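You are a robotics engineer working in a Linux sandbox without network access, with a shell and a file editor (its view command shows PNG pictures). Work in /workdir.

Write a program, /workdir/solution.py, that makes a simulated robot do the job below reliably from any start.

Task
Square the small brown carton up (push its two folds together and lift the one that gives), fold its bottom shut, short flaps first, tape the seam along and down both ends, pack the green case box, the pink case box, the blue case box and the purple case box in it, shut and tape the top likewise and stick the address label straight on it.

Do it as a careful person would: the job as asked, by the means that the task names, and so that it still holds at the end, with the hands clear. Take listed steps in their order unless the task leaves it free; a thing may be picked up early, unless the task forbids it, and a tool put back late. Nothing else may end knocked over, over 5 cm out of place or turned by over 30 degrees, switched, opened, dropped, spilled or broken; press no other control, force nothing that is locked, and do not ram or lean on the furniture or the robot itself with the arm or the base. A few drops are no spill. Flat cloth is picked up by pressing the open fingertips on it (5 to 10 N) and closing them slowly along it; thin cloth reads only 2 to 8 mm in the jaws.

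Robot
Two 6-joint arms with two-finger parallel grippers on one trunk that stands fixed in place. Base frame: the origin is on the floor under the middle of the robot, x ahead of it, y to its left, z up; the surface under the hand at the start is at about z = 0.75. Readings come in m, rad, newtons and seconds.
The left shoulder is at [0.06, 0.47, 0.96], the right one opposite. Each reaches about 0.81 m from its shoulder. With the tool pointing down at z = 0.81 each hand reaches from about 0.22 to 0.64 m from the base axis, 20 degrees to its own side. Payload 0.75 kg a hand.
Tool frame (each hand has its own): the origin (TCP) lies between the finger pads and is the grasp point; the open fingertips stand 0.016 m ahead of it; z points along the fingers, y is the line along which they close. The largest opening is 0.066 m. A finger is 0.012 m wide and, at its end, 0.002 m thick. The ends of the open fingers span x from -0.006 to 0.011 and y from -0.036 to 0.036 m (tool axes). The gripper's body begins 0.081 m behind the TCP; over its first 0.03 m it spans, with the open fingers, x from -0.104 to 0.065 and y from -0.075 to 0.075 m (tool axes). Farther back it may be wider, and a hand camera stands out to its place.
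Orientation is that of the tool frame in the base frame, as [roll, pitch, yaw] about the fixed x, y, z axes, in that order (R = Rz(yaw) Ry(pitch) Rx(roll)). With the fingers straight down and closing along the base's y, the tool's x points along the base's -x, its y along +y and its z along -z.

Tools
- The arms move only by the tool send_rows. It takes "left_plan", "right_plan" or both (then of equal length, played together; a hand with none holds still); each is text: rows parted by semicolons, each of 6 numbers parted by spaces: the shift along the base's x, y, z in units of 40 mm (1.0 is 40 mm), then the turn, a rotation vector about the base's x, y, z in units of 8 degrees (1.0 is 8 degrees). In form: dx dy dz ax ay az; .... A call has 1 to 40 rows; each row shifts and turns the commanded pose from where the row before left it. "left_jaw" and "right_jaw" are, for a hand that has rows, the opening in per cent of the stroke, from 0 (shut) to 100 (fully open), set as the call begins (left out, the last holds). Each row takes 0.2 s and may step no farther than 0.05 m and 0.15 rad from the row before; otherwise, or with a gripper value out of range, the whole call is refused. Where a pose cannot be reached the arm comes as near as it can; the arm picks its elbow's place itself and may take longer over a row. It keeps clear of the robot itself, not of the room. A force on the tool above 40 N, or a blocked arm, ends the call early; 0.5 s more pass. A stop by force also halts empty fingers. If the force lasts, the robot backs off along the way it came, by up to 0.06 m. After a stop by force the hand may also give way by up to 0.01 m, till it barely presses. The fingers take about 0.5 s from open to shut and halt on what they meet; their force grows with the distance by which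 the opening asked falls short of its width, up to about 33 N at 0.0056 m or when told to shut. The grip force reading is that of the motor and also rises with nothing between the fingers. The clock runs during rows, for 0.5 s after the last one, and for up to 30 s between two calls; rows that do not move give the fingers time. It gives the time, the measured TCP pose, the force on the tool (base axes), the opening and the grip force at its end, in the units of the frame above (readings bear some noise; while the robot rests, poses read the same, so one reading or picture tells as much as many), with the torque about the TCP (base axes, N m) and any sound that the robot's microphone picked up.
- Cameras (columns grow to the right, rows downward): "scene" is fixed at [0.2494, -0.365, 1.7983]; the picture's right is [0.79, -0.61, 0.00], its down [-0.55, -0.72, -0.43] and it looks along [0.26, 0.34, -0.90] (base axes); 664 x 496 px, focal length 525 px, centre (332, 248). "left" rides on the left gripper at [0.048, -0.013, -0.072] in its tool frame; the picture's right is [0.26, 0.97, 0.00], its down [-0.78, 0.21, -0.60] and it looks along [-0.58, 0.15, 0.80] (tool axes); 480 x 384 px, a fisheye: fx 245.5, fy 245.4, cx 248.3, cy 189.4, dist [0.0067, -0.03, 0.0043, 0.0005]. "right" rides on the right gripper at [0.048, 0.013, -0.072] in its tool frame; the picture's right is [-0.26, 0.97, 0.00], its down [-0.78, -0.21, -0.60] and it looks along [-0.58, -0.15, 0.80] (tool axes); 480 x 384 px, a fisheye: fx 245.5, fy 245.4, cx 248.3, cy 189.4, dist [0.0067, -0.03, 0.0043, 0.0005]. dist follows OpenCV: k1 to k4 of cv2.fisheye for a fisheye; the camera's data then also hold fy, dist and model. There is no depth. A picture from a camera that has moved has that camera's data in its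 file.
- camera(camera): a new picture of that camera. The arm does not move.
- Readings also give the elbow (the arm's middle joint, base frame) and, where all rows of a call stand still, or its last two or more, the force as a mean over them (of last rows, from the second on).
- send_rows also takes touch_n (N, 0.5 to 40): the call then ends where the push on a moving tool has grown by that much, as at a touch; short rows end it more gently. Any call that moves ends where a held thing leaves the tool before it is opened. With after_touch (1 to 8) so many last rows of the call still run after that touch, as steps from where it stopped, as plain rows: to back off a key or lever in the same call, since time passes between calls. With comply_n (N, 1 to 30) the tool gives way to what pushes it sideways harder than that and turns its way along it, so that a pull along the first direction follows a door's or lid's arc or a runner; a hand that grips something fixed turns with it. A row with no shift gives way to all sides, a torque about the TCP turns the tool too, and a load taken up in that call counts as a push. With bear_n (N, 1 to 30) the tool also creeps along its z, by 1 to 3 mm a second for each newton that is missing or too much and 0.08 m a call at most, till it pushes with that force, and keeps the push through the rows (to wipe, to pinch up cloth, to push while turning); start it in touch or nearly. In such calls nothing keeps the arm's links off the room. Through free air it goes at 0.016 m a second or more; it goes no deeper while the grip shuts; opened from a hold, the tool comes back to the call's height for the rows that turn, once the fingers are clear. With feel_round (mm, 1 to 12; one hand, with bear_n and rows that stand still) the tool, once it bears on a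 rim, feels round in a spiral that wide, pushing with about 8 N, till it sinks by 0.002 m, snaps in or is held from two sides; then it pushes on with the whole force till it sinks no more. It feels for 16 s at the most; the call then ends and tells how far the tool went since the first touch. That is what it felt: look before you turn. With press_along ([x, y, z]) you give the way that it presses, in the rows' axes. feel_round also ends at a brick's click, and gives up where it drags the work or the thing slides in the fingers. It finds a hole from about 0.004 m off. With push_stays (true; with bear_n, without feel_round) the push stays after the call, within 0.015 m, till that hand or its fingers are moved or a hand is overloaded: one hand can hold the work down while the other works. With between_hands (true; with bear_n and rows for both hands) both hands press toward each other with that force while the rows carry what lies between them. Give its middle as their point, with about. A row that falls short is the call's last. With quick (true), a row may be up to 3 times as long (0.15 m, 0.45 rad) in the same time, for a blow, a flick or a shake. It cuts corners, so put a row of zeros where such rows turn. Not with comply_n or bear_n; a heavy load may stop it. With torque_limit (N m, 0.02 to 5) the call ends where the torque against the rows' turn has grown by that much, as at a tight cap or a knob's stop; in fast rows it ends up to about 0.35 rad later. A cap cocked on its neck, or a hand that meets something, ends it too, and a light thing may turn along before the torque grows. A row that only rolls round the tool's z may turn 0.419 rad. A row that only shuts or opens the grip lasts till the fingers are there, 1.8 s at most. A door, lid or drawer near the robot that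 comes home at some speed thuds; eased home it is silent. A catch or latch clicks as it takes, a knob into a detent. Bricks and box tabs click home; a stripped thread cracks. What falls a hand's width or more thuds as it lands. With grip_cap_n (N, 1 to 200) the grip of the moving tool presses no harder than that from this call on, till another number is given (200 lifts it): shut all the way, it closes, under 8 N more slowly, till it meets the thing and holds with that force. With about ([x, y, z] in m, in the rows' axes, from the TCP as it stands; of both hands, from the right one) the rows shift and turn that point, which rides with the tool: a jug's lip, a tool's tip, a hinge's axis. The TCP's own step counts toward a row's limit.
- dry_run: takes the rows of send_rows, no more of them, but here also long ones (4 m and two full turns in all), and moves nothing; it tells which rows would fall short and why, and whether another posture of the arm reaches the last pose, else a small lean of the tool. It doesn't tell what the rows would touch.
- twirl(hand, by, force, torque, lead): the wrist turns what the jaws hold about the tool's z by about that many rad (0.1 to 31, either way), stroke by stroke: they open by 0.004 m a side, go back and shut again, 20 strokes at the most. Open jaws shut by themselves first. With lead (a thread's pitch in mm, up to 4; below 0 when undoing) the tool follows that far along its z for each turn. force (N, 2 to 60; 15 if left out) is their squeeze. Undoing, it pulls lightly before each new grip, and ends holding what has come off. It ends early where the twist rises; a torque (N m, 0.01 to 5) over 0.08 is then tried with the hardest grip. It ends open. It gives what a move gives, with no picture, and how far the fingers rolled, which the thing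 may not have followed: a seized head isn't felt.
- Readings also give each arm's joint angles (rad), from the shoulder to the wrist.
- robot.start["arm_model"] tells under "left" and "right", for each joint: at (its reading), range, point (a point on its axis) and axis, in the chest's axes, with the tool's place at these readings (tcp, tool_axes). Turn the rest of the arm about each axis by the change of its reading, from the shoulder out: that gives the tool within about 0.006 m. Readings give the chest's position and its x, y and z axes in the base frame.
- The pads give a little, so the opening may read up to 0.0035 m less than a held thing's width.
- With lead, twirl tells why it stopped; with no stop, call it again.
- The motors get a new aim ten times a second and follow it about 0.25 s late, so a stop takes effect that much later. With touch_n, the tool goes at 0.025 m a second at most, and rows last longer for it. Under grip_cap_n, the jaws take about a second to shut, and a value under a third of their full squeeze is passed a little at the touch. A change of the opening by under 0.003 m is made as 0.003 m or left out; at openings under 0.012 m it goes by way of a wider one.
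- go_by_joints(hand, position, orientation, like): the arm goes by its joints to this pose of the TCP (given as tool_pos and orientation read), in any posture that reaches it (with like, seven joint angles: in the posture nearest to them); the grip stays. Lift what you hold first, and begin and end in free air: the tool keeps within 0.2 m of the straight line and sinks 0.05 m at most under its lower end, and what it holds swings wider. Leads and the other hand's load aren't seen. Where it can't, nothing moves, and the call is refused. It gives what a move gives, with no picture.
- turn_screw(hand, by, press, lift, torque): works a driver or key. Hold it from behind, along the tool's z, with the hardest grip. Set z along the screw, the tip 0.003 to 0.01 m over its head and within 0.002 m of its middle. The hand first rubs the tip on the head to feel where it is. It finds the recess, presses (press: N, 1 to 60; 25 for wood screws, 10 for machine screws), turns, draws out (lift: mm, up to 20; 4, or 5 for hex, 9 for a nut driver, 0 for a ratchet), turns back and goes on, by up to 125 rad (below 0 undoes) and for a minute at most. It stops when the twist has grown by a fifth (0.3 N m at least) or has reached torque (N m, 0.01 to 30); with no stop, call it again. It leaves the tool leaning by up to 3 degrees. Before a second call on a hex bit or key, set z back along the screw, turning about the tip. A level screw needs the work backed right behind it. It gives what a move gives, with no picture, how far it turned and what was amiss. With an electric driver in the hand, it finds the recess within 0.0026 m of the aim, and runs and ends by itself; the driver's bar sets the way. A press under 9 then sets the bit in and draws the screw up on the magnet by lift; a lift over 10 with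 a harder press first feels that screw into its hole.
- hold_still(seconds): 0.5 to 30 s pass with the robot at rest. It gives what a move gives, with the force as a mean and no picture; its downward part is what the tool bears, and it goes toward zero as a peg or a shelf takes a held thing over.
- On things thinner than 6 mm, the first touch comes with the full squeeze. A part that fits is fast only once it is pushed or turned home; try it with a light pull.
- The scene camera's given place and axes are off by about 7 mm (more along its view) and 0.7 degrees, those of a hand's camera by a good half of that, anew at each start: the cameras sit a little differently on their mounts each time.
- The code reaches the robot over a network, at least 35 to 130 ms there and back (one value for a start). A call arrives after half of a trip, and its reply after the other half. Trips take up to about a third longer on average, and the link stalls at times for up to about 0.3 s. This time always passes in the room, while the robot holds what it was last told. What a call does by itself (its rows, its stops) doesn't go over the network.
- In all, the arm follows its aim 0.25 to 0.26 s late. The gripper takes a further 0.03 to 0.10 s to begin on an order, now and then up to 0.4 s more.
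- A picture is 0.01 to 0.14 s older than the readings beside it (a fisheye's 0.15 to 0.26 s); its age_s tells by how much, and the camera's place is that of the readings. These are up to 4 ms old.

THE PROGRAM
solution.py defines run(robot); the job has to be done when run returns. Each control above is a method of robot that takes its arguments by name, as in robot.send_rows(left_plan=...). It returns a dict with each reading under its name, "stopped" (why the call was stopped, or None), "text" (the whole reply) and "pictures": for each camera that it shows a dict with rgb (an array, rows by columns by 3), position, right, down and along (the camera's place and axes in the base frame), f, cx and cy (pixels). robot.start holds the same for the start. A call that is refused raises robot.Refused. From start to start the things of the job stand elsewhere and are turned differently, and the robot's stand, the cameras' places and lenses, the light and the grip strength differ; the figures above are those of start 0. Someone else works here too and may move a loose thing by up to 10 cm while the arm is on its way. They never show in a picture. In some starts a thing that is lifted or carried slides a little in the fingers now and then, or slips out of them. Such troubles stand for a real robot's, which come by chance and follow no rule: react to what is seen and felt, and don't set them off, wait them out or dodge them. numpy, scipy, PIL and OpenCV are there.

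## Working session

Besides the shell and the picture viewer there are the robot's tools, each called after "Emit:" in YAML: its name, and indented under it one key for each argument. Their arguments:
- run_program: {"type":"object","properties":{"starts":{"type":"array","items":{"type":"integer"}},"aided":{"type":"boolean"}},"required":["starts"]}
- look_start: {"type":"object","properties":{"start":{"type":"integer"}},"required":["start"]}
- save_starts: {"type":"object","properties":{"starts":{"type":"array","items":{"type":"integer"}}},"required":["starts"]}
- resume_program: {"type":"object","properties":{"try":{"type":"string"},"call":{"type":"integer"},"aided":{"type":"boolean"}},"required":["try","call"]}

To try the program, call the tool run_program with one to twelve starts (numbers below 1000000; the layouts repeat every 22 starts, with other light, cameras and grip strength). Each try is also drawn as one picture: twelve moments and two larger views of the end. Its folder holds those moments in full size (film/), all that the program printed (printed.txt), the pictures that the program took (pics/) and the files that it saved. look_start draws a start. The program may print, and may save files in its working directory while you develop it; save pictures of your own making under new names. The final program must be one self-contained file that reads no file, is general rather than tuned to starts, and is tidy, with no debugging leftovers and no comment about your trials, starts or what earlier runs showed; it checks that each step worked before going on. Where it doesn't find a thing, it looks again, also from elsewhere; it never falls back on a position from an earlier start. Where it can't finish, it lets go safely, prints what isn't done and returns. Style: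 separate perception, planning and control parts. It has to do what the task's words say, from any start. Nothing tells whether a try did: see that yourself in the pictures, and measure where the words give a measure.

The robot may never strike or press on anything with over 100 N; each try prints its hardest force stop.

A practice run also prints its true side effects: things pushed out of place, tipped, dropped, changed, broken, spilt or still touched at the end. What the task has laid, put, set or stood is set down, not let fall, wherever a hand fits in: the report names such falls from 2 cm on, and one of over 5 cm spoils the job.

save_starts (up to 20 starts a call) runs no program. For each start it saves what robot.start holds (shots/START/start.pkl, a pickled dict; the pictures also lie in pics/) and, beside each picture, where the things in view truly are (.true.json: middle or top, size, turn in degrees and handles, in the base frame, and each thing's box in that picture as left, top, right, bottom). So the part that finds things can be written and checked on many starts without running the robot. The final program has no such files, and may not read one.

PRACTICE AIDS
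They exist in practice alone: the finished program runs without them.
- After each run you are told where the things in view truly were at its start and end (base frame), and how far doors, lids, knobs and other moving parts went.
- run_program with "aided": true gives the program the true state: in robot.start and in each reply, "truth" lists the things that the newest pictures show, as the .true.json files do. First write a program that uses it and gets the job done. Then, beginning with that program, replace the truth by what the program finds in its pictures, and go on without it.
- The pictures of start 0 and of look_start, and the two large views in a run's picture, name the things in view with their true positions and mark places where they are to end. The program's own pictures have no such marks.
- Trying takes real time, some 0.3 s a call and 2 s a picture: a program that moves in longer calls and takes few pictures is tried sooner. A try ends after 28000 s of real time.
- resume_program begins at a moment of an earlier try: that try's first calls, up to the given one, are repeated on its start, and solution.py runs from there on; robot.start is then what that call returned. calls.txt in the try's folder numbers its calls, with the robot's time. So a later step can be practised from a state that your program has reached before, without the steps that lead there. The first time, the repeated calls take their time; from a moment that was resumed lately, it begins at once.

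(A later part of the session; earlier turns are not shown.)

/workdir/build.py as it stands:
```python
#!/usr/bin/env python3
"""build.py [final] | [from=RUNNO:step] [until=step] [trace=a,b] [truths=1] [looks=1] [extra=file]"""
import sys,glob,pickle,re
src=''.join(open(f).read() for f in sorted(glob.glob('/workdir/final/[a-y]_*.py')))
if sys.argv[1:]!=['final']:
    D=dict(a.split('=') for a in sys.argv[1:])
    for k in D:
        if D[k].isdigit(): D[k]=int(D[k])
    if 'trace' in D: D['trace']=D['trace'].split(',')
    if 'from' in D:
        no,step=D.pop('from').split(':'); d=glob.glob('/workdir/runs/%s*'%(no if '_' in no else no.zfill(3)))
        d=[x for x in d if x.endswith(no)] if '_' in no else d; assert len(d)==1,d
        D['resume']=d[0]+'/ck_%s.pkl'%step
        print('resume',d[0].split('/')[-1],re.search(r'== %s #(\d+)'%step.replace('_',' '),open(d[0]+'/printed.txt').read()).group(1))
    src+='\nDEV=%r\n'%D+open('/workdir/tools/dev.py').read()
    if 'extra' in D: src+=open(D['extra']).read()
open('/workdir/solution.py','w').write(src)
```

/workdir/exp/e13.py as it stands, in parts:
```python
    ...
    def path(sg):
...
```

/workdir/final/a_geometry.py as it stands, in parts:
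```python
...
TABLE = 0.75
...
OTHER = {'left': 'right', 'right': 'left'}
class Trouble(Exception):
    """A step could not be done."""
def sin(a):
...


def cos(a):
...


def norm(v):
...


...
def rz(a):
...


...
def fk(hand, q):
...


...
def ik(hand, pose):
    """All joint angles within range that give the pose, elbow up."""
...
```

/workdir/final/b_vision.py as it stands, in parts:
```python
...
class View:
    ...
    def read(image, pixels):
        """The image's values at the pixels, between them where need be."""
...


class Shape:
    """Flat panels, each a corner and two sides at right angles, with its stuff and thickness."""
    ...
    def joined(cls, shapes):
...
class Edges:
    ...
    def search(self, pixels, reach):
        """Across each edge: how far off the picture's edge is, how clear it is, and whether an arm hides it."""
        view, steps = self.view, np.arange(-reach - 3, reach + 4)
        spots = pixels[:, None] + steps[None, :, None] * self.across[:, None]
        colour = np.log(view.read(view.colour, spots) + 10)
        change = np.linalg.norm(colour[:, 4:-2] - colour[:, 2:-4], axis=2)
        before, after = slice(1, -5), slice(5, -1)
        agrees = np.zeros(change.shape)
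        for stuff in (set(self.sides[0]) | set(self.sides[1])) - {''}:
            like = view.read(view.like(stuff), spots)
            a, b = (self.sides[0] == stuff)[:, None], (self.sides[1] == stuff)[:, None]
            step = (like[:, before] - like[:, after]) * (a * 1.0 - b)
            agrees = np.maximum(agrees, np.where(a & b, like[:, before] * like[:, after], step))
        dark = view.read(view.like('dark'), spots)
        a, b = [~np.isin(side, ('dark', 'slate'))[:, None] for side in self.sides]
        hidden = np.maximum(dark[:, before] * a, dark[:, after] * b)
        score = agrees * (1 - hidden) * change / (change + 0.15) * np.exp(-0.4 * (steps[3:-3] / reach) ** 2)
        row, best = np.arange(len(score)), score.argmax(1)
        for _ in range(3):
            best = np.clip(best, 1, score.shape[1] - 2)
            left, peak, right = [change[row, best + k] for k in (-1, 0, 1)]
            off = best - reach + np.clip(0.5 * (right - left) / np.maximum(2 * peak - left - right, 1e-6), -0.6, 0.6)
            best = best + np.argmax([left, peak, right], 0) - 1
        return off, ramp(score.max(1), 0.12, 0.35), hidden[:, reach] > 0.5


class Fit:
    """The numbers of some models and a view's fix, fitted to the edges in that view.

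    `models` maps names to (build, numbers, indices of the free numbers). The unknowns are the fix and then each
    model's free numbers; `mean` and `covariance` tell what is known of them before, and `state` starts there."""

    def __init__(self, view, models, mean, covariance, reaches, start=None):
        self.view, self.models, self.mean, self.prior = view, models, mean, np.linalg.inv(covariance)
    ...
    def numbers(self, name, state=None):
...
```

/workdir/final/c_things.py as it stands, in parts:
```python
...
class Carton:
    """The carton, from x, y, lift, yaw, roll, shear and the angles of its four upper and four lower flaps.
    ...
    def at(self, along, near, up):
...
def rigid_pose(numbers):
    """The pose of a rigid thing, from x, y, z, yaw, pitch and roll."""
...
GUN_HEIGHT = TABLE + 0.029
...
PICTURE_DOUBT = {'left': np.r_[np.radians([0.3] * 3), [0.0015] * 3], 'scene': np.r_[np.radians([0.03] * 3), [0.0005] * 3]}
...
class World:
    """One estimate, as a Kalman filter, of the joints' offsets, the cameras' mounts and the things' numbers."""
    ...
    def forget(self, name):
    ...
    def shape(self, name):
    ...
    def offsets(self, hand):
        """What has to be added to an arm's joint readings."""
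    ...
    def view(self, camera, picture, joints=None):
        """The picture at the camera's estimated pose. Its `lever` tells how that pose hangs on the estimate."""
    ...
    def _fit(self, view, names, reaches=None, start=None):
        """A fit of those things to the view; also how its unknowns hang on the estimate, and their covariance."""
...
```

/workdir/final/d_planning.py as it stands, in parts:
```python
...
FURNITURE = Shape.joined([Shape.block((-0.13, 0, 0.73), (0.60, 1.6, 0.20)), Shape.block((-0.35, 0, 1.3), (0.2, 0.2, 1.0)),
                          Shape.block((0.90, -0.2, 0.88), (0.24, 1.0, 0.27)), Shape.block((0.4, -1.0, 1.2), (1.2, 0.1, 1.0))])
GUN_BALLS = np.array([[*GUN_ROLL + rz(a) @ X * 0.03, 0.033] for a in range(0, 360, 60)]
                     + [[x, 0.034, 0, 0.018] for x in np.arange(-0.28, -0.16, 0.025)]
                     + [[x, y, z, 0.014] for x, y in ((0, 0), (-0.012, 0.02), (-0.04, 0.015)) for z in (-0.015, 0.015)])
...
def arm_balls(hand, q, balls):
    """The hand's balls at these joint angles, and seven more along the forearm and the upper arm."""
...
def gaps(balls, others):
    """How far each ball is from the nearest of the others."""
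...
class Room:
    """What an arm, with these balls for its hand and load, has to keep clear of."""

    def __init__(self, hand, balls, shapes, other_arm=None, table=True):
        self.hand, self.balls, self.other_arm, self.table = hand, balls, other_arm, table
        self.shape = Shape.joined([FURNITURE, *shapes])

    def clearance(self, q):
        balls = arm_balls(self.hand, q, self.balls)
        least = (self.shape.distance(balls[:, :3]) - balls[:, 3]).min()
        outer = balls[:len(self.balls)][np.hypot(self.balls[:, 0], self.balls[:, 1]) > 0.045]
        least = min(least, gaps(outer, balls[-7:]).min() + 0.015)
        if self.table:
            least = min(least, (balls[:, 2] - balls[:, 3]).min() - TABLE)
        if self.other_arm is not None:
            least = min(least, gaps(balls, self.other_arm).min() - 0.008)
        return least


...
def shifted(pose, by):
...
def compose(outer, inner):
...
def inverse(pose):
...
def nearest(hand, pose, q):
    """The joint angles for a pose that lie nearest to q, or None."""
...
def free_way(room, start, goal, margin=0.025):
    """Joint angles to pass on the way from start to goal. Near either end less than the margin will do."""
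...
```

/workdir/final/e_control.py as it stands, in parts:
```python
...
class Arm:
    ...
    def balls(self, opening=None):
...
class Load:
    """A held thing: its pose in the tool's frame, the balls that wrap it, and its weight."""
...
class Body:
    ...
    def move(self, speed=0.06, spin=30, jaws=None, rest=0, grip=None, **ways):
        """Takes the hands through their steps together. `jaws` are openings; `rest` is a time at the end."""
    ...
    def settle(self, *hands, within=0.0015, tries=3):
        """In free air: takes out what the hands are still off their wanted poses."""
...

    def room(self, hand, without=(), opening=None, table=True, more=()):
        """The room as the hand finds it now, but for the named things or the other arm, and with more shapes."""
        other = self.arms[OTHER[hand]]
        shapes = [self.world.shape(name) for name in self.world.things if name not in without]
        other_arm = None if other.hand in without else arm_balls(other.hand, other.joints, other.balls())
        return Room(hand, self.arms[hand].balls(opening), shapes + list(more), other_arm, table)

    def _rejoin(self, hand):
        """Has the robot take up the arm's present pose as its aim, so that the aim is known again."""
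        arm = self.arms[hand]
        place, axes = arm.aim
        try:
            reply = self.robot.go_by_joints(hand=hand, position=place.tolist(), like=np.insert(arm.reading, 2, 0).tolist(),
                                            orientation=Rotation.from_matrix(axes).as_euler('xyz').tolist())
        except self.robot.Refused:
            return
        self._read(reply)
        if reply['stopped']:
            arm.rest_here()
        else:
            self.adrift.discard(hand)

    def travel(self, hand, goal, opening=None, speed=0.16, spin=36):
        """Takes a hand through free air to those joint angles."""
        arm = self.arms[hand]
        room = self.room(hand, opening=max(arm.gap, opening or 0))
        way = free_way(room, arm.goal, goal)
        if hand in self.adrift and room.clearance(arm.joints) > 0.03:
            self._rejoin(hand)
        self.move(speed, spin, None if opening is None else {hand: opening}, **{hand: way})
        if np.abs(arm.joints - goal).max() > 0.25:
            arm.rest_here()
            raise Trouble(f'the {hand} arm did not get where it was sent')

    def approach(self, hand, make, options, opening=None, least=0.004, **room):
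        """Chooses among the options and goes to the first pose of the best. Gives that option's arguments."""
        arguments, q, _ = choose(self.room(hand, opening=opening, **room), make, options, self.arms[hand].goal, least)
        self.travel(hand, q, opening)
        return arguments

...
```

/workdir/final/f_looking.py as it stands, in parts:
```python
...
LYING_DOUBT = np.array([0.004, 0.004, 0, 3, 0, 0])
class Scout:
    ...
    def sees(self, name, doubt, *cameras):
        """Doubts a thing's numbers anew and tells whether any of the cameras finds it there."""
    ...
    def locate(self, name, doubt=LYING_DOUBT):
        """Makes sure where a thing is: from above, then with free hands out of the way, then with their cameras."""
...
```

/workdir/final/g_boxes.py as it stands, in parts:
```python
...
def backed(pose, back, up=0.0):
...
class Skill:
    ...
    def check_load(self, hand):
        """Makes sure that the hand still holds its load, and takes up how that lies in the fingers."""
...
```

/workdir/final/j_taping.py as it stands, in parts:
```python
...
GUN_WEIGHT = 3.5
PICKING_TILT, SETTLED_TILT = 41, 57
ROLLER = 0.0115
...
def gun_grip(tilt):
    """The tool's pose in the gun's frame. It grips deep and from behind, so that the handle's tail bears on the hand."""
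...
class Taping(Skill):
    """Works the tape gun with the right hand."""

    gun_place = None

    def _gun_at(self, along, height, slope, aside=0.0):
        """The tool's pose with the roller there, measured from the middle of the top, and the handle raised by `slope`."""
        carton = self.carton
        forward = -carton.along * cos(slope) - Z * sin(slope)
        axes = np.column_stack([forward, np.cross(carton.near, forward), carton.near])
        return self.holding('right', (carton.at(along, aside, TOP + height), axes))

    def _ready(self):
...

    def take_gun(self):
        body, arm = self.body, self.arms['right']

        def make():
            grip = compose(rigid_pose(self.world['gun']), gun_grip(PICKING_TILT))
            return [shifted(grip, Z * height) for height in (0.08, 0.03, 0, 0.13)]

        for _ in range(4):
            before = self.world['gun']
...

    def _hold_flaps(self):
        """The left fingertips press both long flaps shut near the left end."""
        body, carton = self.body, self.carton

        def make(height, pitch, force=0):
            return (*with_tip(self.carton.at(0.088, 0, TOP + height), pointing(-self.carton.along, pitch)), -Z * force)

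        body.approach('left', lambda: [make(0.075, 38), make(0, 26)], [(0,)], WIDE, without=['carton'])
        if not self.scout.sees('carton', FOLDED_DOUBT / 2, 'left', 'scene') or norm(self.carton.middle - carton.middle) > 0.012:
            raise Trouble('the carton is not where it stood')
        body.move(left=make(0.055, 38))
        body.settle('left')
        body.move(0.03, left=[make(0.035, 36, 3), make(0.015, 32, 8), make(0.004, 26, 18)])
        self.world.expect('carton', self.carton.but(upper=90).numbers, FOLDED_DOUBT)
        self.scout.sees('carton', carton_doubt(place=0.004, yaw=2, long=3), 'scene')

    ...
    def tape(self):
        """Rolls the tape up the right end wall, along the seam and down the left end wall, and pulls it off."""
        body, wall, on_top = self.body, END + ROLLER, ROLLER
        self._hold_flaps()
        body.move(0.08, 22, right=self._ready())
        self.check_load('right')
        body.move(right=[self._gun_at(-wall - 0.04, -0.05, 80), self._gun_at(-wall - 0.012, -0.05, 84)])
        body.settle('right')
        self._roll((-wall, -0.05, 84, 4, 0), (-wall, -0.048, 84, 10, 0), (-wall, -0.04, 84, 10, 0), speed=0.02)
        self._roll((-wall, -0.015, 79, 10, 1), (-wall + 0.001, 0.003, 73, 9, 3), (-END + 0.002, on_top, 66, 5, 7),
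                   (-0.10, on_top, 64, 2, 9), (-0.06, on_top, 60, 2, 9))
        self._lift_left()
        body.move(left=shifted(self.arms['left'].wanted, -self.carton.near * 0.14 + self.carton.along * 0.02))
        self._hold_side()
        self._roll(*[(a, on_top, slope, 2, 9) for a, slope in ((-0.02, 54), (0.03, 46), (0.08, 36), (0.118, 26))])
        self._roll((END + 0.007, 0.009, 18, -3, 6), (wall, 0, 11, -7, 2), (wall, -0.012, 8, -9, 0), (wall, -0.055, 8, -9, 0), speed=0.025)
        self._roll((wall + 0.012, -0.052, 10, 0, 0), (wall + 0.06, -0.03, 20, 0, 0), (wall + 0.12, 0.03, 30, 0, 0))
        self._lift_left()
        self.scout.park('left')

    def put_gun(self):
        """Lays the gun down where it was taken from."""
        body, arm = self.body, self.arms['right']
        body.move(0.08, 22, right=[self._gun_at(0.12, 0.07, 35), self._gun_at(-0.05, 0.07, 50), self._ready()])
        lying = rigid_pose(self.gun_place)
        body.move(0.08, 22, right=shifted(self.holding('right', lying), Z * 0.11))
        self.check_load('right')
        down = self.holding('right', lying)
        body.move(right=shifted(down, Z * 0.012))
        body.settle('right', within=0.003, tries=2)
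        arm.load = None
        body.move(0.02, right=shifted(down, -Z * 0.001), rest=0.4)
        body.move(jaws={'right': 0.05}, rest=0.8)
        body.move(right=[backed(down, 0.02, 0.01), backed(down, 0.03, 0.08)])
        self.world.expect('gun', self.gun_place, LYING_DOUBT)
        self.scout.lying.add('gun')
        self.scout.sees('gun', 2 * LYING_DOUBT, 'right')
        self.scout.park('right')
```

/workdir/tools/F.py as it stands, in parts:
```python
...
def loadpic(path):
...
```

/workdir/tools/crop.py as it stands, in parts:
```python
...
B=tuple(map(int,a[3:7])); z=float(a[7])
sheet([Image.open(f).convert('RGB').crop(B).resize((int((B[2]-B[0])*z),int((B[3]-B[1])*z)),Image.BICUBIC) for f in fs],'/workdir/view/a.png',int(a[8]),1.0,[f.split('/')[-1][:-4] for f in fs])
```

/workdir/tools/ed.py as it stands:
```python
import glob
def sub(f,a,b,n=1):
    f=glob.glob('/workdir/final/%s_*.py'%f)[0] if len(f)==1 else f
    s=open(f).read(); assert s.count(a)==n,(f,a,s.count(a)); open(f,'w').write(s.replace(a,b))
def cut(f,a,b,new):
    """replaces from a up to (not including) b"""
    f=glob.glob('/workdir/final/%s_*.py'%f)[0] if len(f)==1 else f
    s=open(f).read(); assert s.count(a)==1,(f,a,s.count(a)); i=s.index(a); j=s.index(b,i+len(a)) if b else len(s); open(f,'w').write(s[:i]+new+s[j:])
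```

```bash
cd /workdir; cat > /tmp/a.py <<'E'
exec(open('/workdir/tools/F.py').read())
held=inverse(gun_grip(57))
def gp(c,a,h,sl):
    f=-c.along*cos(sl)-Z*sin(sl); ax=np.column_stack([f,np.cross(c.near,f),c.near]); return compose((c.at(a,0,TOP+h),ax),gun_grip(57))
D=lambda q:np.round(np.degrees(q)).astype(int)
for lo in (0,90):
  c=Carton([.435,-.16,0,55,0,0]+[90]*4+[lo]*4); qr=ik('right',gp(c,-END-.07,.03,68)); print('ready',[D(q) for q in qr])
  for g in ((.64,-.44),(.59,-.49),(.64,-.54),(.62,-.6),(.59,-.69)):
    P=shifted(compose(rigid_pose([*g,GUN_HEIGHT,5,0,0]),gun_grip(41)),Z*.13)
    for q in ik('right',P):
        b=min(qr,key=lambda r:np.abs(r-q).sum()); G=[compose(fk('right',x),held) for x in np.linspace(q,b,21)]
        print(g,D(q),'gz min %.2f'%min(p[1][2,2] for p in G),'roller z min %.2f'%min(p[0][2] for p in G),'x max %.2f'%max(p[0][0] for p in G))
E
python3 /tmp/a.py; cat exp/e28.py | head -50
```

```text
ready [array([ 24,  15,  61,   1,  65, -38])]
(0.64, -0.44) [   8   -2  136  -22    5 -156] gz min 0.00 roller z min 0.86 x max 0.68
(0.64, -0.44) [  8  -2 136 158  -5  24] gz min -0.29 roller z min 0.86 x max 0.70
(0.59, -0.49) [ -4 -11 146  56   7 118] gz min -0.12 roller z min 0.86 x max 0.63
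(0.59, -0.49) [  -4  -11  146 -124   -7  -62] gz min 0.00 roller z min 0.86 x max 0.69
(0.64, -0.54) [-14  -1 135  62  14 104] gz min -0.11 roller z min 0.86 x max 0.67
(0.64, -0.54) [ -14   -1  135 -118  -14  -76] gz min 0.00 roller z min 0.86 x max 0.73
(0.62, -0.6) [-27   0 134  66  22  91] gz min -0.09 roller z min 0.86 x max 0.66
(0.62, -0.6) [ -27    0  134 -114  -22  -89] gz min 0.00 roller z min 0.86 x max 0.72
(0.59, -0.69) [-45   4 128  62  35  81] gz min -0.06 roller z min 0.86 x max 0.64
(0.59, -0.69) [ -45    4  128 -118  -35  -99] gz min 0.00 roller z min 0.86 x max 0.72
ready [array([ 24,  14,  79,   1,  49, -39])]
(0.64, -0.44) [   8   -2  136  -22    5 -156] gz min -0.00 roller z min 0.86 x max 0.66
(0.64, -0.44) [  8  -2 136 158  -5  24] gz min -0.24 roller z min 0.86 x max 0.69
(0.59, -0.49) [ -4 -11 146  56   7 118] gz min -0.11 roller z min 0.86 x max 0.62
(0.59, -0.49) [  -4  -11  146 -124   -7  -62] gz min -0.00 roller z min 0.86 x max 0.68
(0.64, -0.54) [-14  -1 135  62  14 104] gz min -0.10 roller z min 0.86 x max 0.66
(0.64, -0.54) [ -14   -1  135 -118  -14  -76] gz min -0.00 roller z min 0.86 x max 0.71
(0.62, -0.6) [-27   0 134  66  22  91] gz min -0.08 roller z min 0.85 x max 0.65
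(0.62, -0.6) [ -27    0  134 -114  -22  -89] gz min -0.00 roller z min 0.86 x max 0.71
(0.59, -0.69) [-45   4 128  62  35  81] gz min -0.05 roller z min 0.84 x max 0.63
(0.59, -0.69) [ -45    4  128 -118  -35  -99] gz min -0.00 roller z min 0.86 x max 0.72
def run(robot):
    b=Bot(robot); resume(b,'043_start1',-1)
    c=np.array([0.431,-0.112,0.886]); s=rz(D(48))@Y; n=np.cross(Z,s)
    P=lambda a,nn,z: c+s*a/1e3+n*nn/1e3+Z*(0.054+z/1e3)
    G=rz(D(5)); o=np.array([0.499,-0.503,0.779])+G@[0.1415,-0.0505,0]; tau=41
    R=G@frame([math.sin(D(tau)),0,-math.cos(D(tau))],y=[0,-1,0]); mid=o+G@[-0.19,0.0335,0]
    deep=(0.029-0.005-0.006*math.sin(D(tau)))/math.cos(D(tau))-0.016; p=mid+R[:,2]*deep
    print([np.degrees(q).astype(int) for q in ik('right',p,R)])
    Q=[Q for m,Q in chains('right',[(p+Z*z,R) for z in (0,.03,.06,.09,.12)]) if Q[0,3]+Q[0,5]<0][0]; print(np.degrees(Q).astype(int)[::2].tolist())
    b.move(tag='_',right=(np.array([0.42,-0.42,1.05]),None),right_jaw=70); goq(b,'right',Q[-1])
    servo(b,'at',again=2,right=[(p+Z*0.07,R),(p+Z*0.03,R),(p,R)]); b.cam('right')
    b.move(right=(None,None),n=4,right_jaw=0,tag='grip'); gun_truth(b,G)
    shift(b,'_',None,[0,0,140],n=8); gun_truth(b,G); b.take(b.r.hold_still(seconds=6))
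    _,_,ot,Gt=gun_truth(b,G) or (0,0,R.T@(o-p),R.T@G); b.cam('right')
    k2=holding(P(-200,0,0),gunaxes(s,65),ot,Gt); q0=near('right',b.cmd['right'],b.q('right')); q1=sol('right',k2)
    def gunat(q): p,R=fk('right',q); G=R@Gt; return p+R@ot,G
    qm=q0+(q1-q0)*[0.1,0.4,0.4,0.55,0.75,0]; qm[5]=D(-90)-qm[3]
    for a,e in ((q0,qm),(qm,q1)):
        for f in (0,.33,.66): o,G=gunat(a+(e-a)*f); print(np.round(o*1e3),'al %.0f up %.2f gz %.2f'%(math.degrees(math.asin(-G[2,0])),G[2,1],G[2,2]))
    travelq(b,'up',right=qm); gun_truth(b,gunat(qm)[1]); b.cam('right')
    travelq(b,'toA',right=q1); print(np.degrees(b.q('right')).astype(int))
    gun_truth(b,gunaxes(s,65)); b.cam('right')
    b.save()
```

```bash
cd /workdir; cat > /tmp/e.py <<'E'
from ed import *
sub('d','''    """What an arm, with these balls for its hand and load, has to keep clear of."""

    def __init__(self, hand, balls, shapes, other_arm=None, table=True):
        self.hand, self.balls, self.other_arm, self.table = hand, balls, other_arm, table
        self.shape = Shape.joined([FURNITURE, *shapes])

    def clearance(self, q):
''','''    """What an arm, with these balls for its hand and load, has to keep clear of. `top` is the direction in the
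    tool's frame of the load's upper side, which may not be turned down."""

    def __init__(self, hand, balls, shapes, other_arm=None, top=None):
        self.hand, self.balls, self.other_arm, self.top = hand, balls, other_arm, top
        self.shape = Shape.joined([FURNITURE, *shapes])

    def clearance(self, q):
        if self.top is not None and fk(self.hand, q)[1][2] @ self.top < -0.2:
            return -1.0
''')
sub('d','''        least = min(least, gaps(outer, balls[-7:]).min() + 0.015)
        if self.table:
            least = min(least, (balls[:, 2] - balls[:, 3]).min() - TABLE)
''','''        least = min(least, gaps(outer, balls[-7:]).min() + 0.015, (balls[:, 2] - balls[:, 3]).min() - TABLE)
''')
cut('e',"    def room(self, hand","    def _rejoin",'''    def room(self, hand, without=(), opening=None):
        """The room as the hand finds it now, but for the named things or the other arm."""
        arm, other = self.arms[hand], self.arms[OTHER[hand]]
        shapes = [self.world.shape(name) for name in self.world.things if name not in without]
        other_arm = None if other.hand in without else arm_balls(other.hand, other.joints, other.balls())
        return Room(hand, arm.balls(opening), shapes, other_arm, None if arm.load is None else arm.load.pose[1][:, 2])

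''')
cut('e',"        room = self.room(hand, opening=max(arm.gap","    def approach",'''        for _ in range(3):
            room = self.room(hand, opening=max(arm.gap, opening or 0))
            way = free_way(room, arm.goal, goal)
            if hand in self.adrift and room.clearance(arm.joints) > 0.03:
                self._rejoin(hand)
            self.move(speed, spin, None if opening is None else {hand: opening}, **{hand: way})
            off = arm.joints - goal
            if abs(goal[4]) < 0.3:
                off[[3, 5]] = off[3] + off[5]
            if np.abs(off).max() < 0.25:
                return
            arm.goal = arm.anchor = arm.joints
        raise Trouble(f'the {hand} arm did not get where it was sent')

''')
cut('j',"    def take_gun","    def _hold_flaps",'''    def _at_gun(self, tilt, skew):
        """The tool's poses over the lying gun's handle and on it."""
        place, axes = compose(rigid_pose(self.gun_place), gun_grip(tilt))
        return [(place + Z * height, rz(skew) @ axes) for height in (0.055, 0.025, 0)]

    @staticmethod
    def _raised(q):
        """The arm swung up from the shoulder: near the gun's place the wrist is too straight for a plain lift."""
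        return q - np.radians([0, 19, 0, 0, 0, 0])

    def take_gun(self):
        body, arm = self.body, self.arms['right']
        options = [(abs(tilt - 41) / 10 + abs(skew) / 6, tilt, skew) for tilt in (33, 37, 41, 43) for skew in (0, -3, 3, -6, 6)]
        for _ in range(4):
            self.gun_place = self.world['gun']
            self.grip = body.approach('right', self._at_gun, options, 0.05, -0.005, without=['gun'])
            if not self.scout.sees('gun', LYING_DOUBT, 'right', 'scene'):
                self.scout.locate('gun')
            elif norm(self.world['gun'][:2] - self.gun_place[:2]) < 0.015 and abs(self.world['gun'][3] - self.gun_place[3]) < 6:
                break
        else:
            raise Trouble('the tape gun is not where it lay')
        self.gun_place = self.world['gun']
        for pose in self._at_gun(*self.grip)[1:]:
            body.move(0.03, right=pose)
            body.settle('right', within=0.002, tries=2)
        body.move(jaws={'right': 0}, grip=200, rest=1.0)
        if not 0.016 < arm.gap < 0.027:
            raise Trouble('the tape gun was not gripped')
        arm.load = Load('gun', inverse(gun_grip(SETTLED_TILT)), GUN_BALLS, GUN_WEIGHT)
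        self.world.forget('gun')
        self.scout.lying.discard('gun')
        self.gripped_at = arm.goal
        body.move(0.04, right=self._raised(arm.goal), rest=2)
        self.check_load('right')

''')
sub('j',"        body.move(0.08, 22, right=self._ready())\n        self.check_load('right')\n        body.move(right=[","        body.travel('right', nearest('right', self._ready(), np.zeros(6)), speed=0.1, spin=25)\n        self.check_load('right')\n        body.move(right=[")
cut('j',"        body.move(0.08, 22, right=[self._gun_at(0.12","        body.move(jaws={'right': 0.05}, rest=0.8)",'''        body.travel('right', self._raised(self.gripped_at), speed=0.1, spin=25)
        self.check_load('right')
        fingers = inverse(arm.load.pose)[0]
        down = shifted(fk('right', self.gripped_at), rigid_pose(self.gun_place)[1] @ (fingers - gun_grip(SETTLED_TILT)[0]))
        body.move(0.04, right=nearest('right', shifted(down, Z * 0.01), self.gripped_at))
        body.settle('right', within=0.003, tries=2)
        arm.load = None
        body.move(0.02, right=down, rest=0.4)
''')
sub('j',"body.move(right=[backed(down, 0.02, 0.01), backed(down, 0.03, 0.08)])","body.move(right=shifted(down, Z * 0.025))\n        body.move(right=(arm.goal + self._raised(arm.goal)) / 2)")
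sub('j',"    gun_place = None\n","    gun_place = grip = gripped_at = None\n")
sub('j',"PICKING_TILT, SETTLED_TILT = 41, 57","SETTLED_TILT = 57")
E
PYTHONPATH=tools python3 /tmp/e.py; python3 tools/mock2.py 1,7,9,4
```

```text
 1 (15s) t989 n323 _slide:1716 l q5 0.0; park:1234 l q5 0.0; _hold_side:1987 l q5 0.1; _roll:2002 r reach 10.0; put_gun:2027 r reach 12.4; turn_over:1752 l q5 0.0; turn_over:1752 r q5 0.1; park:1234 r q5 0.1; pack:1514 l reach 7.5; pack:1522 l green -2.6; pack:1523 l green -7.2; pack:1527 l green -1.5; pick:1387 l reach 12.2; pack:1518 l reach 6.8; pack:1523 l blue -0.4; pack:1527 l blue 1.5; pack:1528 l reach 11.2; short_flaps:1796 l reach 12.1; _roll:2002 r furniture -15.3
 7 (4s) FAILED fetch #64 NoRoom('the right hand has no room for the next move') choose:921 < approach:1190 < put:1419 < clear_away:1476 < <lambda>:2072
t122 n64
 9 (4s) FAILED fetch #68 NoRoom('the right hand has no room for the next move') choose:921 < approach:1190 < put:1419 < clear_away:1476 < <lambda>:2072
t120 n68
 4 (15s) t974 n318 _slide:1716 l q5 0.0; park:1234 l q5 0.0; _hold_side:1987 l q5 0.1; _roll:2002 r reach 10.0; put_gun:2027 r reach 10.5; turn_over:1752 l q5 0.0; turn_over:1752 r q5 0.1; park:1234 r q5 0.1; pack:1514 l reach 7.5; pack:1522 l green -2.5; pack:1523 l green -7.2; pack:1527 l green -1.5; pick:1387 l reach 12.0; pack:1518 l reach 6.8; pack:1523 l blue -0.4; pack:1527 l blue 1.5; pack:1528 l reach 11.2; short_flaps:1796 l reach 12.1; _roll:2002 r furniture -15.3
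```

```bash
cd /workdir; ./build.py until=b_gun trace=b\ middle,b\ short,b\ long
```

```text
(no output)
```

Emit:
run_program:
  starts: [1]
  aided: true

```text
start 1: the program ran to its end; ended at 421 s after 233 calls; force stops 1, the hardest at 44 N; side effects: order carton back bottom is still touched; order carton front bottom is still touched; picture: runs/059_start1/film.png
truly, at the start (base frame, m): green case box middle [0.346, 0.102, 0.769], turned -41.0 degrees; small brown carton inside top [0.435, -0.085, 0.838], turned -90.0 degrees; pink case box middle [0.376, 0.24, 0.769], turned 170.0 degrees; blue case box middle [0.487, 0.139, 0.769], turned 90.0 degrees; purple case box middle [0.692, -0.273, 0.769], turned -83.0 degrees; address label middle [0.625, 0.16, 0.825], turned -90.0 degrees; small brown carton back bottom flap middle [0.386, -0.255, 0.762], turned to 0.0 degrees (shut 90.0, open 0.0); small brown carton front bottom flap middle [0.386, -0.085, 0.752], turned to 0.0 degrees (shut 90.0, open 0.0); small brown carton back wall middle [0.48, -0.255, 0.762], turned to 178.0 degrees (shut 90.0, open 0.0); small brown carton left bottom flap middle [0.39, -0.05, 0.759], turned to 0.0 degrees (shut 90.0, open 0.0); small brown carton left wall middle [0.48, -0.05, 0.759], turned to 2.0 degrees (shut 90.0, open 0.0); small brown carton back top flap middle [0.574, -0.255, 0.762], turned to 0.0 degrees (shut 90.0, open 0.0); small brown carton front top flap middle [0.574, -0.085, 0.752], turned to 0.0 degrees (shut 90.0, open 0.0); small brown carton left top flap middle [0.57, -0.05, 0.759], turned to 0.0 degrees (shut 90.0, open 0.0); red tape gun middle [0.499, -0.503, 0.779], turned 5.0 degrees; label feeder middle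 [0.651, 0.16, 0.787], turned -90.0 degrees
truly, at the end (base frame, m): small brown carton middle [0.351, 0.062, 0.886], turned -110.0 degrees; green case box middle [0.414, 0.566, 0.769], turned 14.0 degrees; small brown carton inside top [0.433, 0.032, 0.931], turned -110.0 degrees; pink case box middle [0.412, 0.434, 0.769], turned 174.0 degrees; blue case box middle [0.534, 0.434, 0.769], turned 176.0 degrees; purple case box middle [0.536, 0.562, 0.769], turned -170.0 degrees; address label middle [0.625, 0.16, 0.825], turned -90.0 degrees; small brown carton front bottom flap middle [0.377, 0.052, 0.97], turned to 39.3 degrees (shut 90.0, open 0.0); small brown carton back bottom flap middle [0.478, 0.012, 0.958], turned to 61.2 degrees (shut 90.0, open 0.0); small brown carton right bottom flap middle [0.405, -0.044, 0.934], turned to 88.5 degrees (shut 90.0, open 0.0); small brown carton left bottom flap middle [0.459, 0.104, 0.935], turned to 87.6 degrees (shut 90.0, open 0.0); small brown carton right wall middle [0.39, -0.084, 0.886], turned to 89.1 degrees (shut 90.0, open 0.0); small brown carton front top flap middle [0.357, 0.06, 0.793], turned to 7.0 degrees (shut 90.0, open 0.0); small brown carton back wall middle [0.513, -0.001, 0.887], turned to 90.9 degrees (shut 90.0, open 0.0); small brown carton left wall middle [0.475, 0.145, 0.886], turned to 89.1 degrees (shut 90.0, open 0.0); small brown carton right top flap middle [0.39, -0.084, 0.796], turned to -0.0 degrees (shut 90.0, open 0.0)
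truly, parts that move: small brown carton back bottom flap turns from 90 (shut) to 0 (open) degrees: 0 at the start, -3.6 to 61.2 on the way, 61.2 at the end; small brown carton front bottom flap turns from 90 (shut) to 0 (open) degrees: 0 at the start, -1.5 to 65.3 on the way, 39.3 at the end; small brown carton back wall turns from 90 (shut) to 0 (open) degrees: 178 at the start, 45 to 178 on the way, 90.9 at the end; small brown carton left bottom flap turns from 90 (shut) to 0 (open) degrees: 0 at the start, 0 to 135.9 on the way, 87.6 at the end; small brown carton left wall turns from 90 (shut) to 0 (open) degrees: 2 at the start, 2 to 135 on the way, 89.1 at the end; small brown carton back top flap turns from 90 (shut) to 0 (open) degrees: 0 at the start, 0 to 0.6 on the way, 0.1 at the end; small brown carton front top flap turns from 90 (shut) to 0 (open) degrees: 0 at the start, -2.9 to 7 on the way, 7 at the end; small brown carton left top flap turns from 90 (shut) to 0 (open) degrees: 0 at the start, 0 to 0 on the way, 0 at the end
07 long_flaps:1841s |L tip 317 111 978 e(0 -1 -1) F(-7 4 -1) g65.9 |R tip 426 -68 970 e(0 0 -1) F(1 0 2) g0.0
   #208 long_flaps:1842 |L tip 321 104 946 e(1 0 2) F(-2 3 23) g65.2 |R tip 425 -66 927 e(-1 2 -2) F(3 1 17) g0.0
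   #209 long_flaps:1843 |L tip 362 95 960 e(1 -1 -1) F(-6 4 15) g64.4 |R tip 424 -65 928 e(-2 3 -1) F(2 2 19) g0.0
   #210 long_flaps:1845 |L tip 362 96 957 e(1 -2 0) F(6 -3 21) g55.8 |R tip 424 -65 928 e(-2 3 -1) F(2 1 17) g0.0
   #211 long_flaps:1845 |L tip 362 98 952 e(2 -3 -1) F(6 -5 21) g46.4 |R tip 424 -65 928 e(-2 3 -1) F(1 2 17) g0.0
   #212 long_flaps:1845 |L tip 360 99 949 e(1 -4 -1) F(5 -5 21) g38.2 |R tip 424 -65 927 e(-2 3 -2) F(1 1 17) g0.0
   #214 long_flaps:1847 |L tip 359 99 958 e(2 -3 6) F(5 -3 0) g41.4 |R tip 425 -65 928 e(-1 3 -1) F(4 2 24) g0.0
   #215 long_flaps:1848 |L tip 356 95 971 e(1 -1 1) F(-1 3 -5) g65.9 |R tip 425 -65 928 e(-1 3 -1) F(4 2 24) g0.0
   #216 long_flaps:1849 |L tip 342 166 986 e(1 -3 2) F(6 -5 -2) g65.9 |R tip 425 -65 928 e(-1 3 -2) F(3 2 25) g0.0
   #218 look left car! gun!
   #220 _shut:1867 |L tip 325 27 984 e(1 -1 2) F(-4 4 1) g0.0 |R tip 425 -65 927 e(-1 3 -2) F(3 1 24) g0.0
   #223 _shut:1868s |L tip 326 28 983 e(1 0 1) F(6 -9 2) g0.0 |R tip 425 -65 927 e(-1 3 -2) F(2 0 23) g0.0
   #224 _shut:1869 |L tip 338 27 924 e(-12 0 -19) F(-5 -2 11) g0.0 |R tip 431 -70 927 e(4 -1 -2) F(5 0 20) g0.0
   #225 _shut:1870 |L tip 342 34 914 e(-8 6 -30) F(0 -1 2) g0.0 |R tip 410 -126 987 e(-2 2 1) F(8 5 -1) g0.0
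   #227 look scene car!
   #228 _shut:1880 |L tip 342 35 912 e(-8 7 -32) F(-3 2 6) g0.0 |R tip 519 6 1011 e(11 -10 19) F(17 6 8) g0.0
   #231 _shut:1881s |L tip 341 36 911 e(-9 8 -33) F(-1 0 3) g0.0 |R tip 504 22 983 e(-4 6 -9) F(-2 -3 -2) g0.0
  #232 STOP stopped in row 18 (right hand): the force on the tool passed its limit at 44 N (the readin
   #232 _shut:1884 |L tip 342 34 912 e(0 0 0) F(2 -2 1) g0.0 |R tip 418 27 967 e(0 0 0) F(-1 -1 2) g0.0
FAILED b long #232 Halt('stopped in row 18 (right hand): the force on the tool passed its limit at 44 N (the readings are from after the stop); the commanded pose is now the measured one') _send:1110 < move:1132 < g:2152 < _shut:1884 < long_flaps:1855
   #232  |L tip 342 34 912 e(0 0 0) F(2 -2 1) g0.0 |R tip 418 27 967 e(0 0 0) F(-1 -1 2) g0.0
    est [387  22 886] yaw -0.2 roll 0 sh 0.3 up [ 90  90  90 -10]
    tru [432  30 886] yaw -20.3 t [-0. -0. -1.] th [89.1] bot 88 39 88 61 top ? 7 -0 ?
   box err gr 9 -3 -0 | pi 8 -3 -0 | bl 7 -3 -1 | pu 8 -3 -0
```

```bash
cd /workdir; head -c 6500 runs/059_start1/printed.txt | cut -c1-200; ls runs/059_start1 | grep jpg | tail -22 | tr '\n' ' '
```

```text
    est [ 483 -173  756] yaw -0.5 roll -90 sh -88.0 up [0 0 0 0]
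    tru th [] bot ? ? ? ? top ? ? ? ?
== survey #39 t52 cpu5
    est [ 483 -174  756] yaw -0.4 roll -90 sh -88.0 up [0 0 0 0]
    tru front [0.48, -0.085, 0.752] yaw 0.0 tilt 0 
== clear #92 t126 cpu5
    est [ 429 -160  756] yaw -1.7 roll -90 sh -88.0 up [0 0 0 0]
    tru front [0.427, -0.072, 0.752] yaw -1.0 tilt 0 
== flat #103 t146 cpu2
    est [ 429 -160  756] yaw -1.6 roll -90 sh -88.0 up [0 0 0 0]
    tru front [0.427, -0.072, 0.752] yaw -1.0 tilt 0 
== fetch #144 t222 cpu4
    est [ 433 -147  838] yaw -0.8 roll -90 sh -5.8 up [0 0 0 0]
    tru front [0.43, -0.139, 0.752] yaw 0.0 tilt 0 th [77.4] bot ? ? -0 0 top ? ? ? ?
== square #166 t274 cpu2
    est [398  21 886] yaw 1.9 roll 0 sh -6.3 up [ 0 -4  1  0]
    tru front [0.306, 0.031, 0.886] yaw 2.0 tilt 90 
== stand #182 t313 cpu2
    est [398  22 886] yaw 2.1 roll 0 sh -6.8 up [ 1 -5  0  0]
    tru front [0.306, 0.031, 0.886] yaw 2.0 tilt 90 
== b middle #184 t313 cpu1
   #191 both:1792 |L tip 392 162 992 e(-3 0 -2) F(-7 4 -2) g0.0 |R tip 399 -117 994 e(0 0 0) F(-8 -7 -2) g0.0
   #192 short_flaps:1800s |L tip 394 161 994 e(-1 -1 -1) F(-8 4 -1) g0.0 |R tip 400 -117 995 e(0 0 0) F(-7 -6 -1) g0.0
   #193 both:1792 |L tip 389 103 983 e(-1 -1 2) F(-8 8 1) g0.0 |R tip 406 -58 982 e(1 1 1) F(-8 -9 2) g0.0
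   #194 both:1792 |L tip 389 93 895 e(0 -2 3) F(-3 2 8) g0.0 |R tip 406 -48 894 e(0 2 2) F(-4 -2 4) g0.0
   #196 both:1792 |L tip 391 136 1012 e(-2 -2 2) F(8 -5 0) g0.0 |R tip 402 -93 1011 e(0 1 0) F(8 6 1) g0.0
    est [398  23 886] yaw 2.4 roll 0 sh -1.7 up [82 -5 78  0]
    tru front [0.304, 0.024, 0.886] yaw 3.0 tilt 90 th [87.7] bot ? ? ? ? top ? ? ? ?
== b short #200 t360 cpu2
   #206 long_flaps:1840 |L tip 315 112 979 e(-3 0 0) F(-7 5 -1) g65.9 |R tip 428 -68 973 e(2 0 2) F(4 1 4) g0.0
   #207 long_flaps:1841s |L tip 317 111 978 e(0 -1 -1) F(-7 4 -1) g65.9 |R tip 426 -68 970 e(0 0 -1) F(1 0 2) g0.0
   #208 long_flaps:1842 |L tip 321 104 946 e(1 0 2) F(-2 3 23) g65.2 |R tip 425 -66 927 e(-1 2 -2) F(3 1 17) g0.0
   #209 long_flaps:1843 |L tip 362 95 960 e(1 -1 -1) F(-6 4 15) g64.4 |R tip 424 -65 928 e(-2 3 -1) F(2 2 19) g0.0
   #210 long_flaps:1845 |L tip 362 96 957 e(1 -2 0) F(6 -3 21) g55.8 |R tip 424 -65 928 e(-2 3 -1) F(2 1 17) g0.0
   #211 long_flaps:1845 |L tip 362 98 952 e(2 -3 -1) F(6 -5 21) g46.4 |R tip 424 -65 928 e(-2 3 -1) F(1 2 17) g0.0
   #212 long_flaps:1845 |L tip 360 99 949 e(1 -4 -1) F(5 -5 21) g38.2 |R tip 424 -65 927 e(-2 3 -2) F(1 1 17) g0.0
   #214 long_flaps:1847 |L tip 359 99 958 e(2 -3 6) F(5 -3 0) g41.4 |R tip 425 -65 928 e(-1 3 -1) F(4 2 24) g0.0
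   #215 long_flaps:1848 |L tip 356 95 971 e(1 -1 1) F(-1 3 -5) g65.9 |R tip 425 -65 928 e(-1 3 -1) F(4 2 24) g0.0
   #216 long_flaps:1849 |L tip 342 166 986 e(1 -3 2) F(6 -5 -2) g65.9 |R tip 425 -65 928 e(-1 3 -2) F(3 2 25) g0.0
   #218 look left car! gun!
   #220 _shut:1867 |L tip 325 27 984 e(1 -1 2) F(-4 4 1) g0.0 |R tip 425 -65 927 e(-1 3 -2) F(3 1 24) g0.0
   #223 _shut:1868s |L tip 326 28 983 e(1 0 1) F(6 -9 2) g0.0 |R tip 425 -65 927 e(-1 3 -2) F(2 0 23) g0.0
   #224 _shut:1869 |L tip 338 27 924 e(-12 0 -19) F(-5 -2 11) g0.0 |R tip 431 -70 927 e(4 -1 -2) F(5 0 20) g0.0
   #225 _shut:1870 |L tip 342 34 914 e(-8 6 -30) F(0 -1 2) g0.0 |R tip 410 -126 987 e(-2 2 1) F(8 5 -1) g0.0
   #227 look scene car!
   #228 _shut:1880 |L tip 342 35 912 e(-8 7 -32) F(-3 2 6) g0.0 |R tip 519 6 1011 e(11 -10 19) F(17 6 8) g0.0
   #231 _shut:1881s |L tip 341 36 911 e(-9 8 -33) F(-1 0 3) g0.0 |R tip 504 22 983 e(-4 6 -9) F(-2 -3 -2) g0.0
  #232 STOP stopped in row 18 (right hand): the force on the tool passed its limit at 44 N (the readin
   #232 _shut:1884 |L tip 342 34 912 e(0 0 0) F(2 -2 1) g0.0 |R tip 418 27 967 e(0 0 0) F(-1 -1 2) g0.0
FAILED b long #232 Halt('stopped in row 18 (right hand): the force on the tool passed its limit at 44 N (the readings are from after the stop); the commanded pose is now the measured one') _send:1110 
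   #232  |L tip 342 34 912 e(0 0 0) F(2 -2 1) g0.0 |R tip 418 27 967 e(0 0 0) F(-1 -1 2) g0.0
    est [387  22 886] yaw -0.2 roll 0 sh 0.3 up [ 90  90  90 -10]
    tru [432  30 886] yaw -20.3 t [-0. -0. -1.] th [89.1] bot 88 39 88 61 top ? 7 -0 ?
   box err gr 9 -3 -0 | pi 8 -3 -0 | bl 7 -3 -1 | pu 8 -3 -0
look131.jpg look132.jpg look143.jpg look147.jpg look148.jpg look149.jpg look165.jpg look169.jpg look170.jpg look181.jpg look183.jpg look185.jpg look188.jpg look189.jpg look190.jpg look199.jpg look203.jpg look204.jpg look205.jpg look217.jpg look218.jpg look227.jpg 
```

```bash
cd /workdir; cat > tools/lk.py <<'E'
"""lk.py RUN cols scale n1 n2 ... : sheet of look overlays (scene ones cropped round the carton)"""
import sys,glob,pickle,cv2,numpy as np
exec(open('/workdir/tools/F.py').read())
d=glob.glob('/workdir/runs/%s*'%sys.argv[1])[0]; cols=int(sys.argv[2]); sc=float(sys.argv[3]); ims=[]
for n in sys.argv[4:]:
    im=cv2.imread('%s/look%03d.jpg'%(d,int(n))); W,given,fix,cam,_=pickle.load(open('%s/look%03d.pkl'%(d,int(n)),'rb'))
    if cam=='scene':
        w=World(); w.__dict__=W; p=Carton(w['carton']).middle; P=(p-given[0])@given[1]; f=json.load(open(sorted(glob.glob(d+'/pics/*scene.json'))[0]))['f']
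        c=P[:2]/P[2]*f+[332,248]; im=cv2.resize(cv2.getRectSubPix(im,(300,240),tuple(c)),(480,384),interpolation=cv2.INTER_CUBIC)
    im=cv2.resize(im,None,fx=sc,fy=sc,interpolation=cv2.INTER_AREA); cv2.putText(im,n,(4,14),0,.5,(0,255,255),1); ims.append(im)
ims+=[ims[0]*0]*(-len(ims)%cols); cv2.imwrite('/workdir/view/a.png',np.vstack([np.hstack(ims[i:i+cols]) for i in range(0,len(ims),cols)]))
E
python3 tools/lk.py 059 2 1 205 217 218 227
```

```text
(no output)
```

View /workdir/view/a.png

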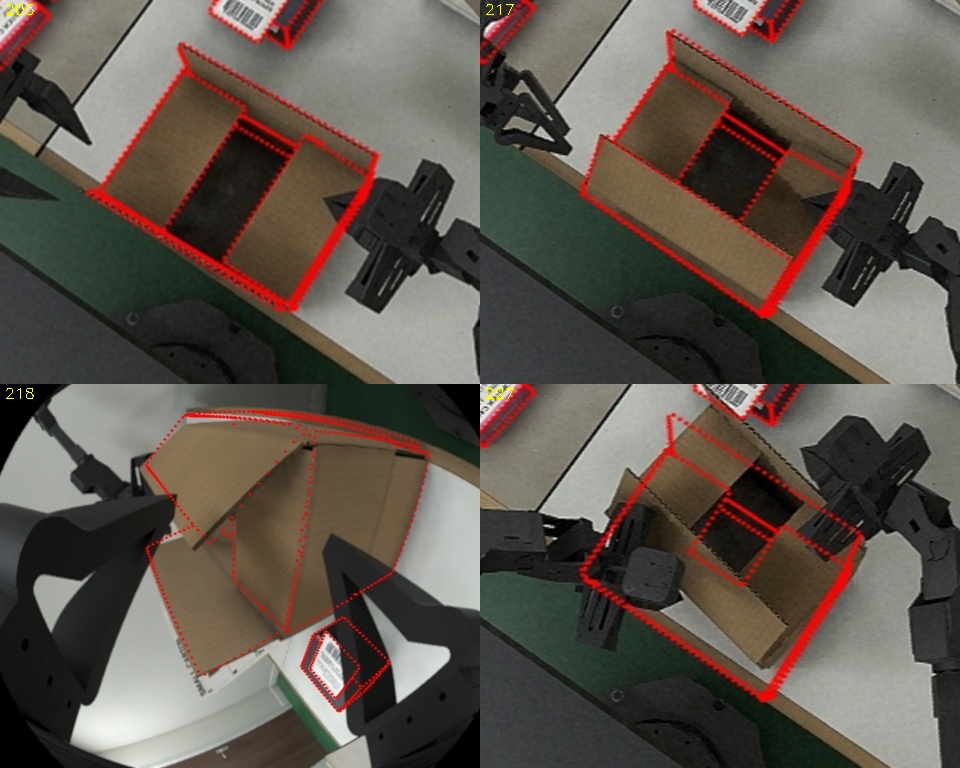

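```bash
cd /workdir; cat >> tools/F.py <<'E'
def lookat(run,n):
    d=glob.glob('/workdir/runs/%s*'%run)[0]; W,given,fix,cam,rd=pickle.load(open('%s/look%03d.pkl'%(d,n),'rb')); w=World(); w.__dict__=W
    best=None
    for f in glob.glob(d+'/pics/*%s.json'%cam):
        k=int(os.path.basename(f)[:3]); 
        im=cv2.imread(f[:-5]+'.png'); e=np.abs(im[::4,::4].astype(int)-cv2.imread('%s/look%03d.jpg'%(d,n))[::4,::4]).mean()
        if best is None or e<best[0]: best=(e,f)
    return w,w.view(cam,loadpic(best[1][:-5]+'.png'),rd.get(cam)),rd
E
cat > /tmp/b.py <<'E'
exec(open('/workdir/tools/F.py').read())
for n in (188,189,203,204,218):
    w,v,rd=lookat('059',n)
    if v.camera=='scene': continue
    PICTURE_DOUBT[v.camera]=np.r_[np.radians([2]*3),[.004]*3]
    f=w._fit(v,['carton','feeder'],(30,24,16,12,8,5,3,3))[0]; R=fk(v.camera,rd[v.camera])[1]
    print(n,v.camera,'fix deg(tool)',np.degrees(R.T@f.state[:3]).round(1),'mm',(f.state[3:6]*1e3).round(1),f.agreed,f.shown,'q',np.degrees(rd[v.camera]).round(),'off',np.degrees(w.offsets(v.camera)).round(1),f.numbers('carton')[6:10].round())
E
python3 /tmp/b.py
```

```text
188 left fix deg(tool) [-0.2  0.1  0.5] mm [-0.1 -0.6 -4.3] {'carton': 37, 'feeder': 19} {'carton': 46, 'feeder': 21} q [  22.    8.  106.   52.   65. -101.] off [-1.1  0.1  0.   3.5 -2.   2. ] [ 1. -5. -1. -1.]
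189 right fix deg(tool) [ 0.  -0.1 -0. ] mm [-1.  -1.2 -1.6] {'carton': 54, 'feeder': 18} {'carton': 64, 'feeder': 20} q [ 30.   6. 107.  55.  49. -89.] off [-1.1  0.2 -0.1  1.6  0.7  1.4] [ 1. -5. -1. -0.]
203 left fix deg(tool) [-0.1  0.4  0.1] mm [0.3 0.1 0.5] {'carton': 130, 'feeder': 23} {'carton': 186, 'feeder': 27} q [ 29.  -8. 128.  70.  53. -94.] off [-1.   0.1  0.1  3.5 -2.1  2. ] [82. -2. 83. -2.]
204 right fix deg(tool) [ 0.1 -0.4 -0.2] mm [ 0.2 -1.5 -0.8] {'carton': 57, 'feeder': 20} {'carton': 72, 'feeder': 23} q [ 32.  20.  93.  62.  54. -97.] off [-1.2  0.3 -0.3  1.6  0.8  1.3] [83. -1. 82. -1.]
218 left fix deg(tool) [-0.9  1.5  0.4] mm [-7.1  0.9  4.5] {'carton': 74, 'feeder': 48} {'carton': 225, 'feeder': 75} q [ 24.  -2. 126.  72.  56. -39.] off [-1.   0.2 -0.   3.4 -2.1  2. ] [ 86.  46. 115. -10.]
```

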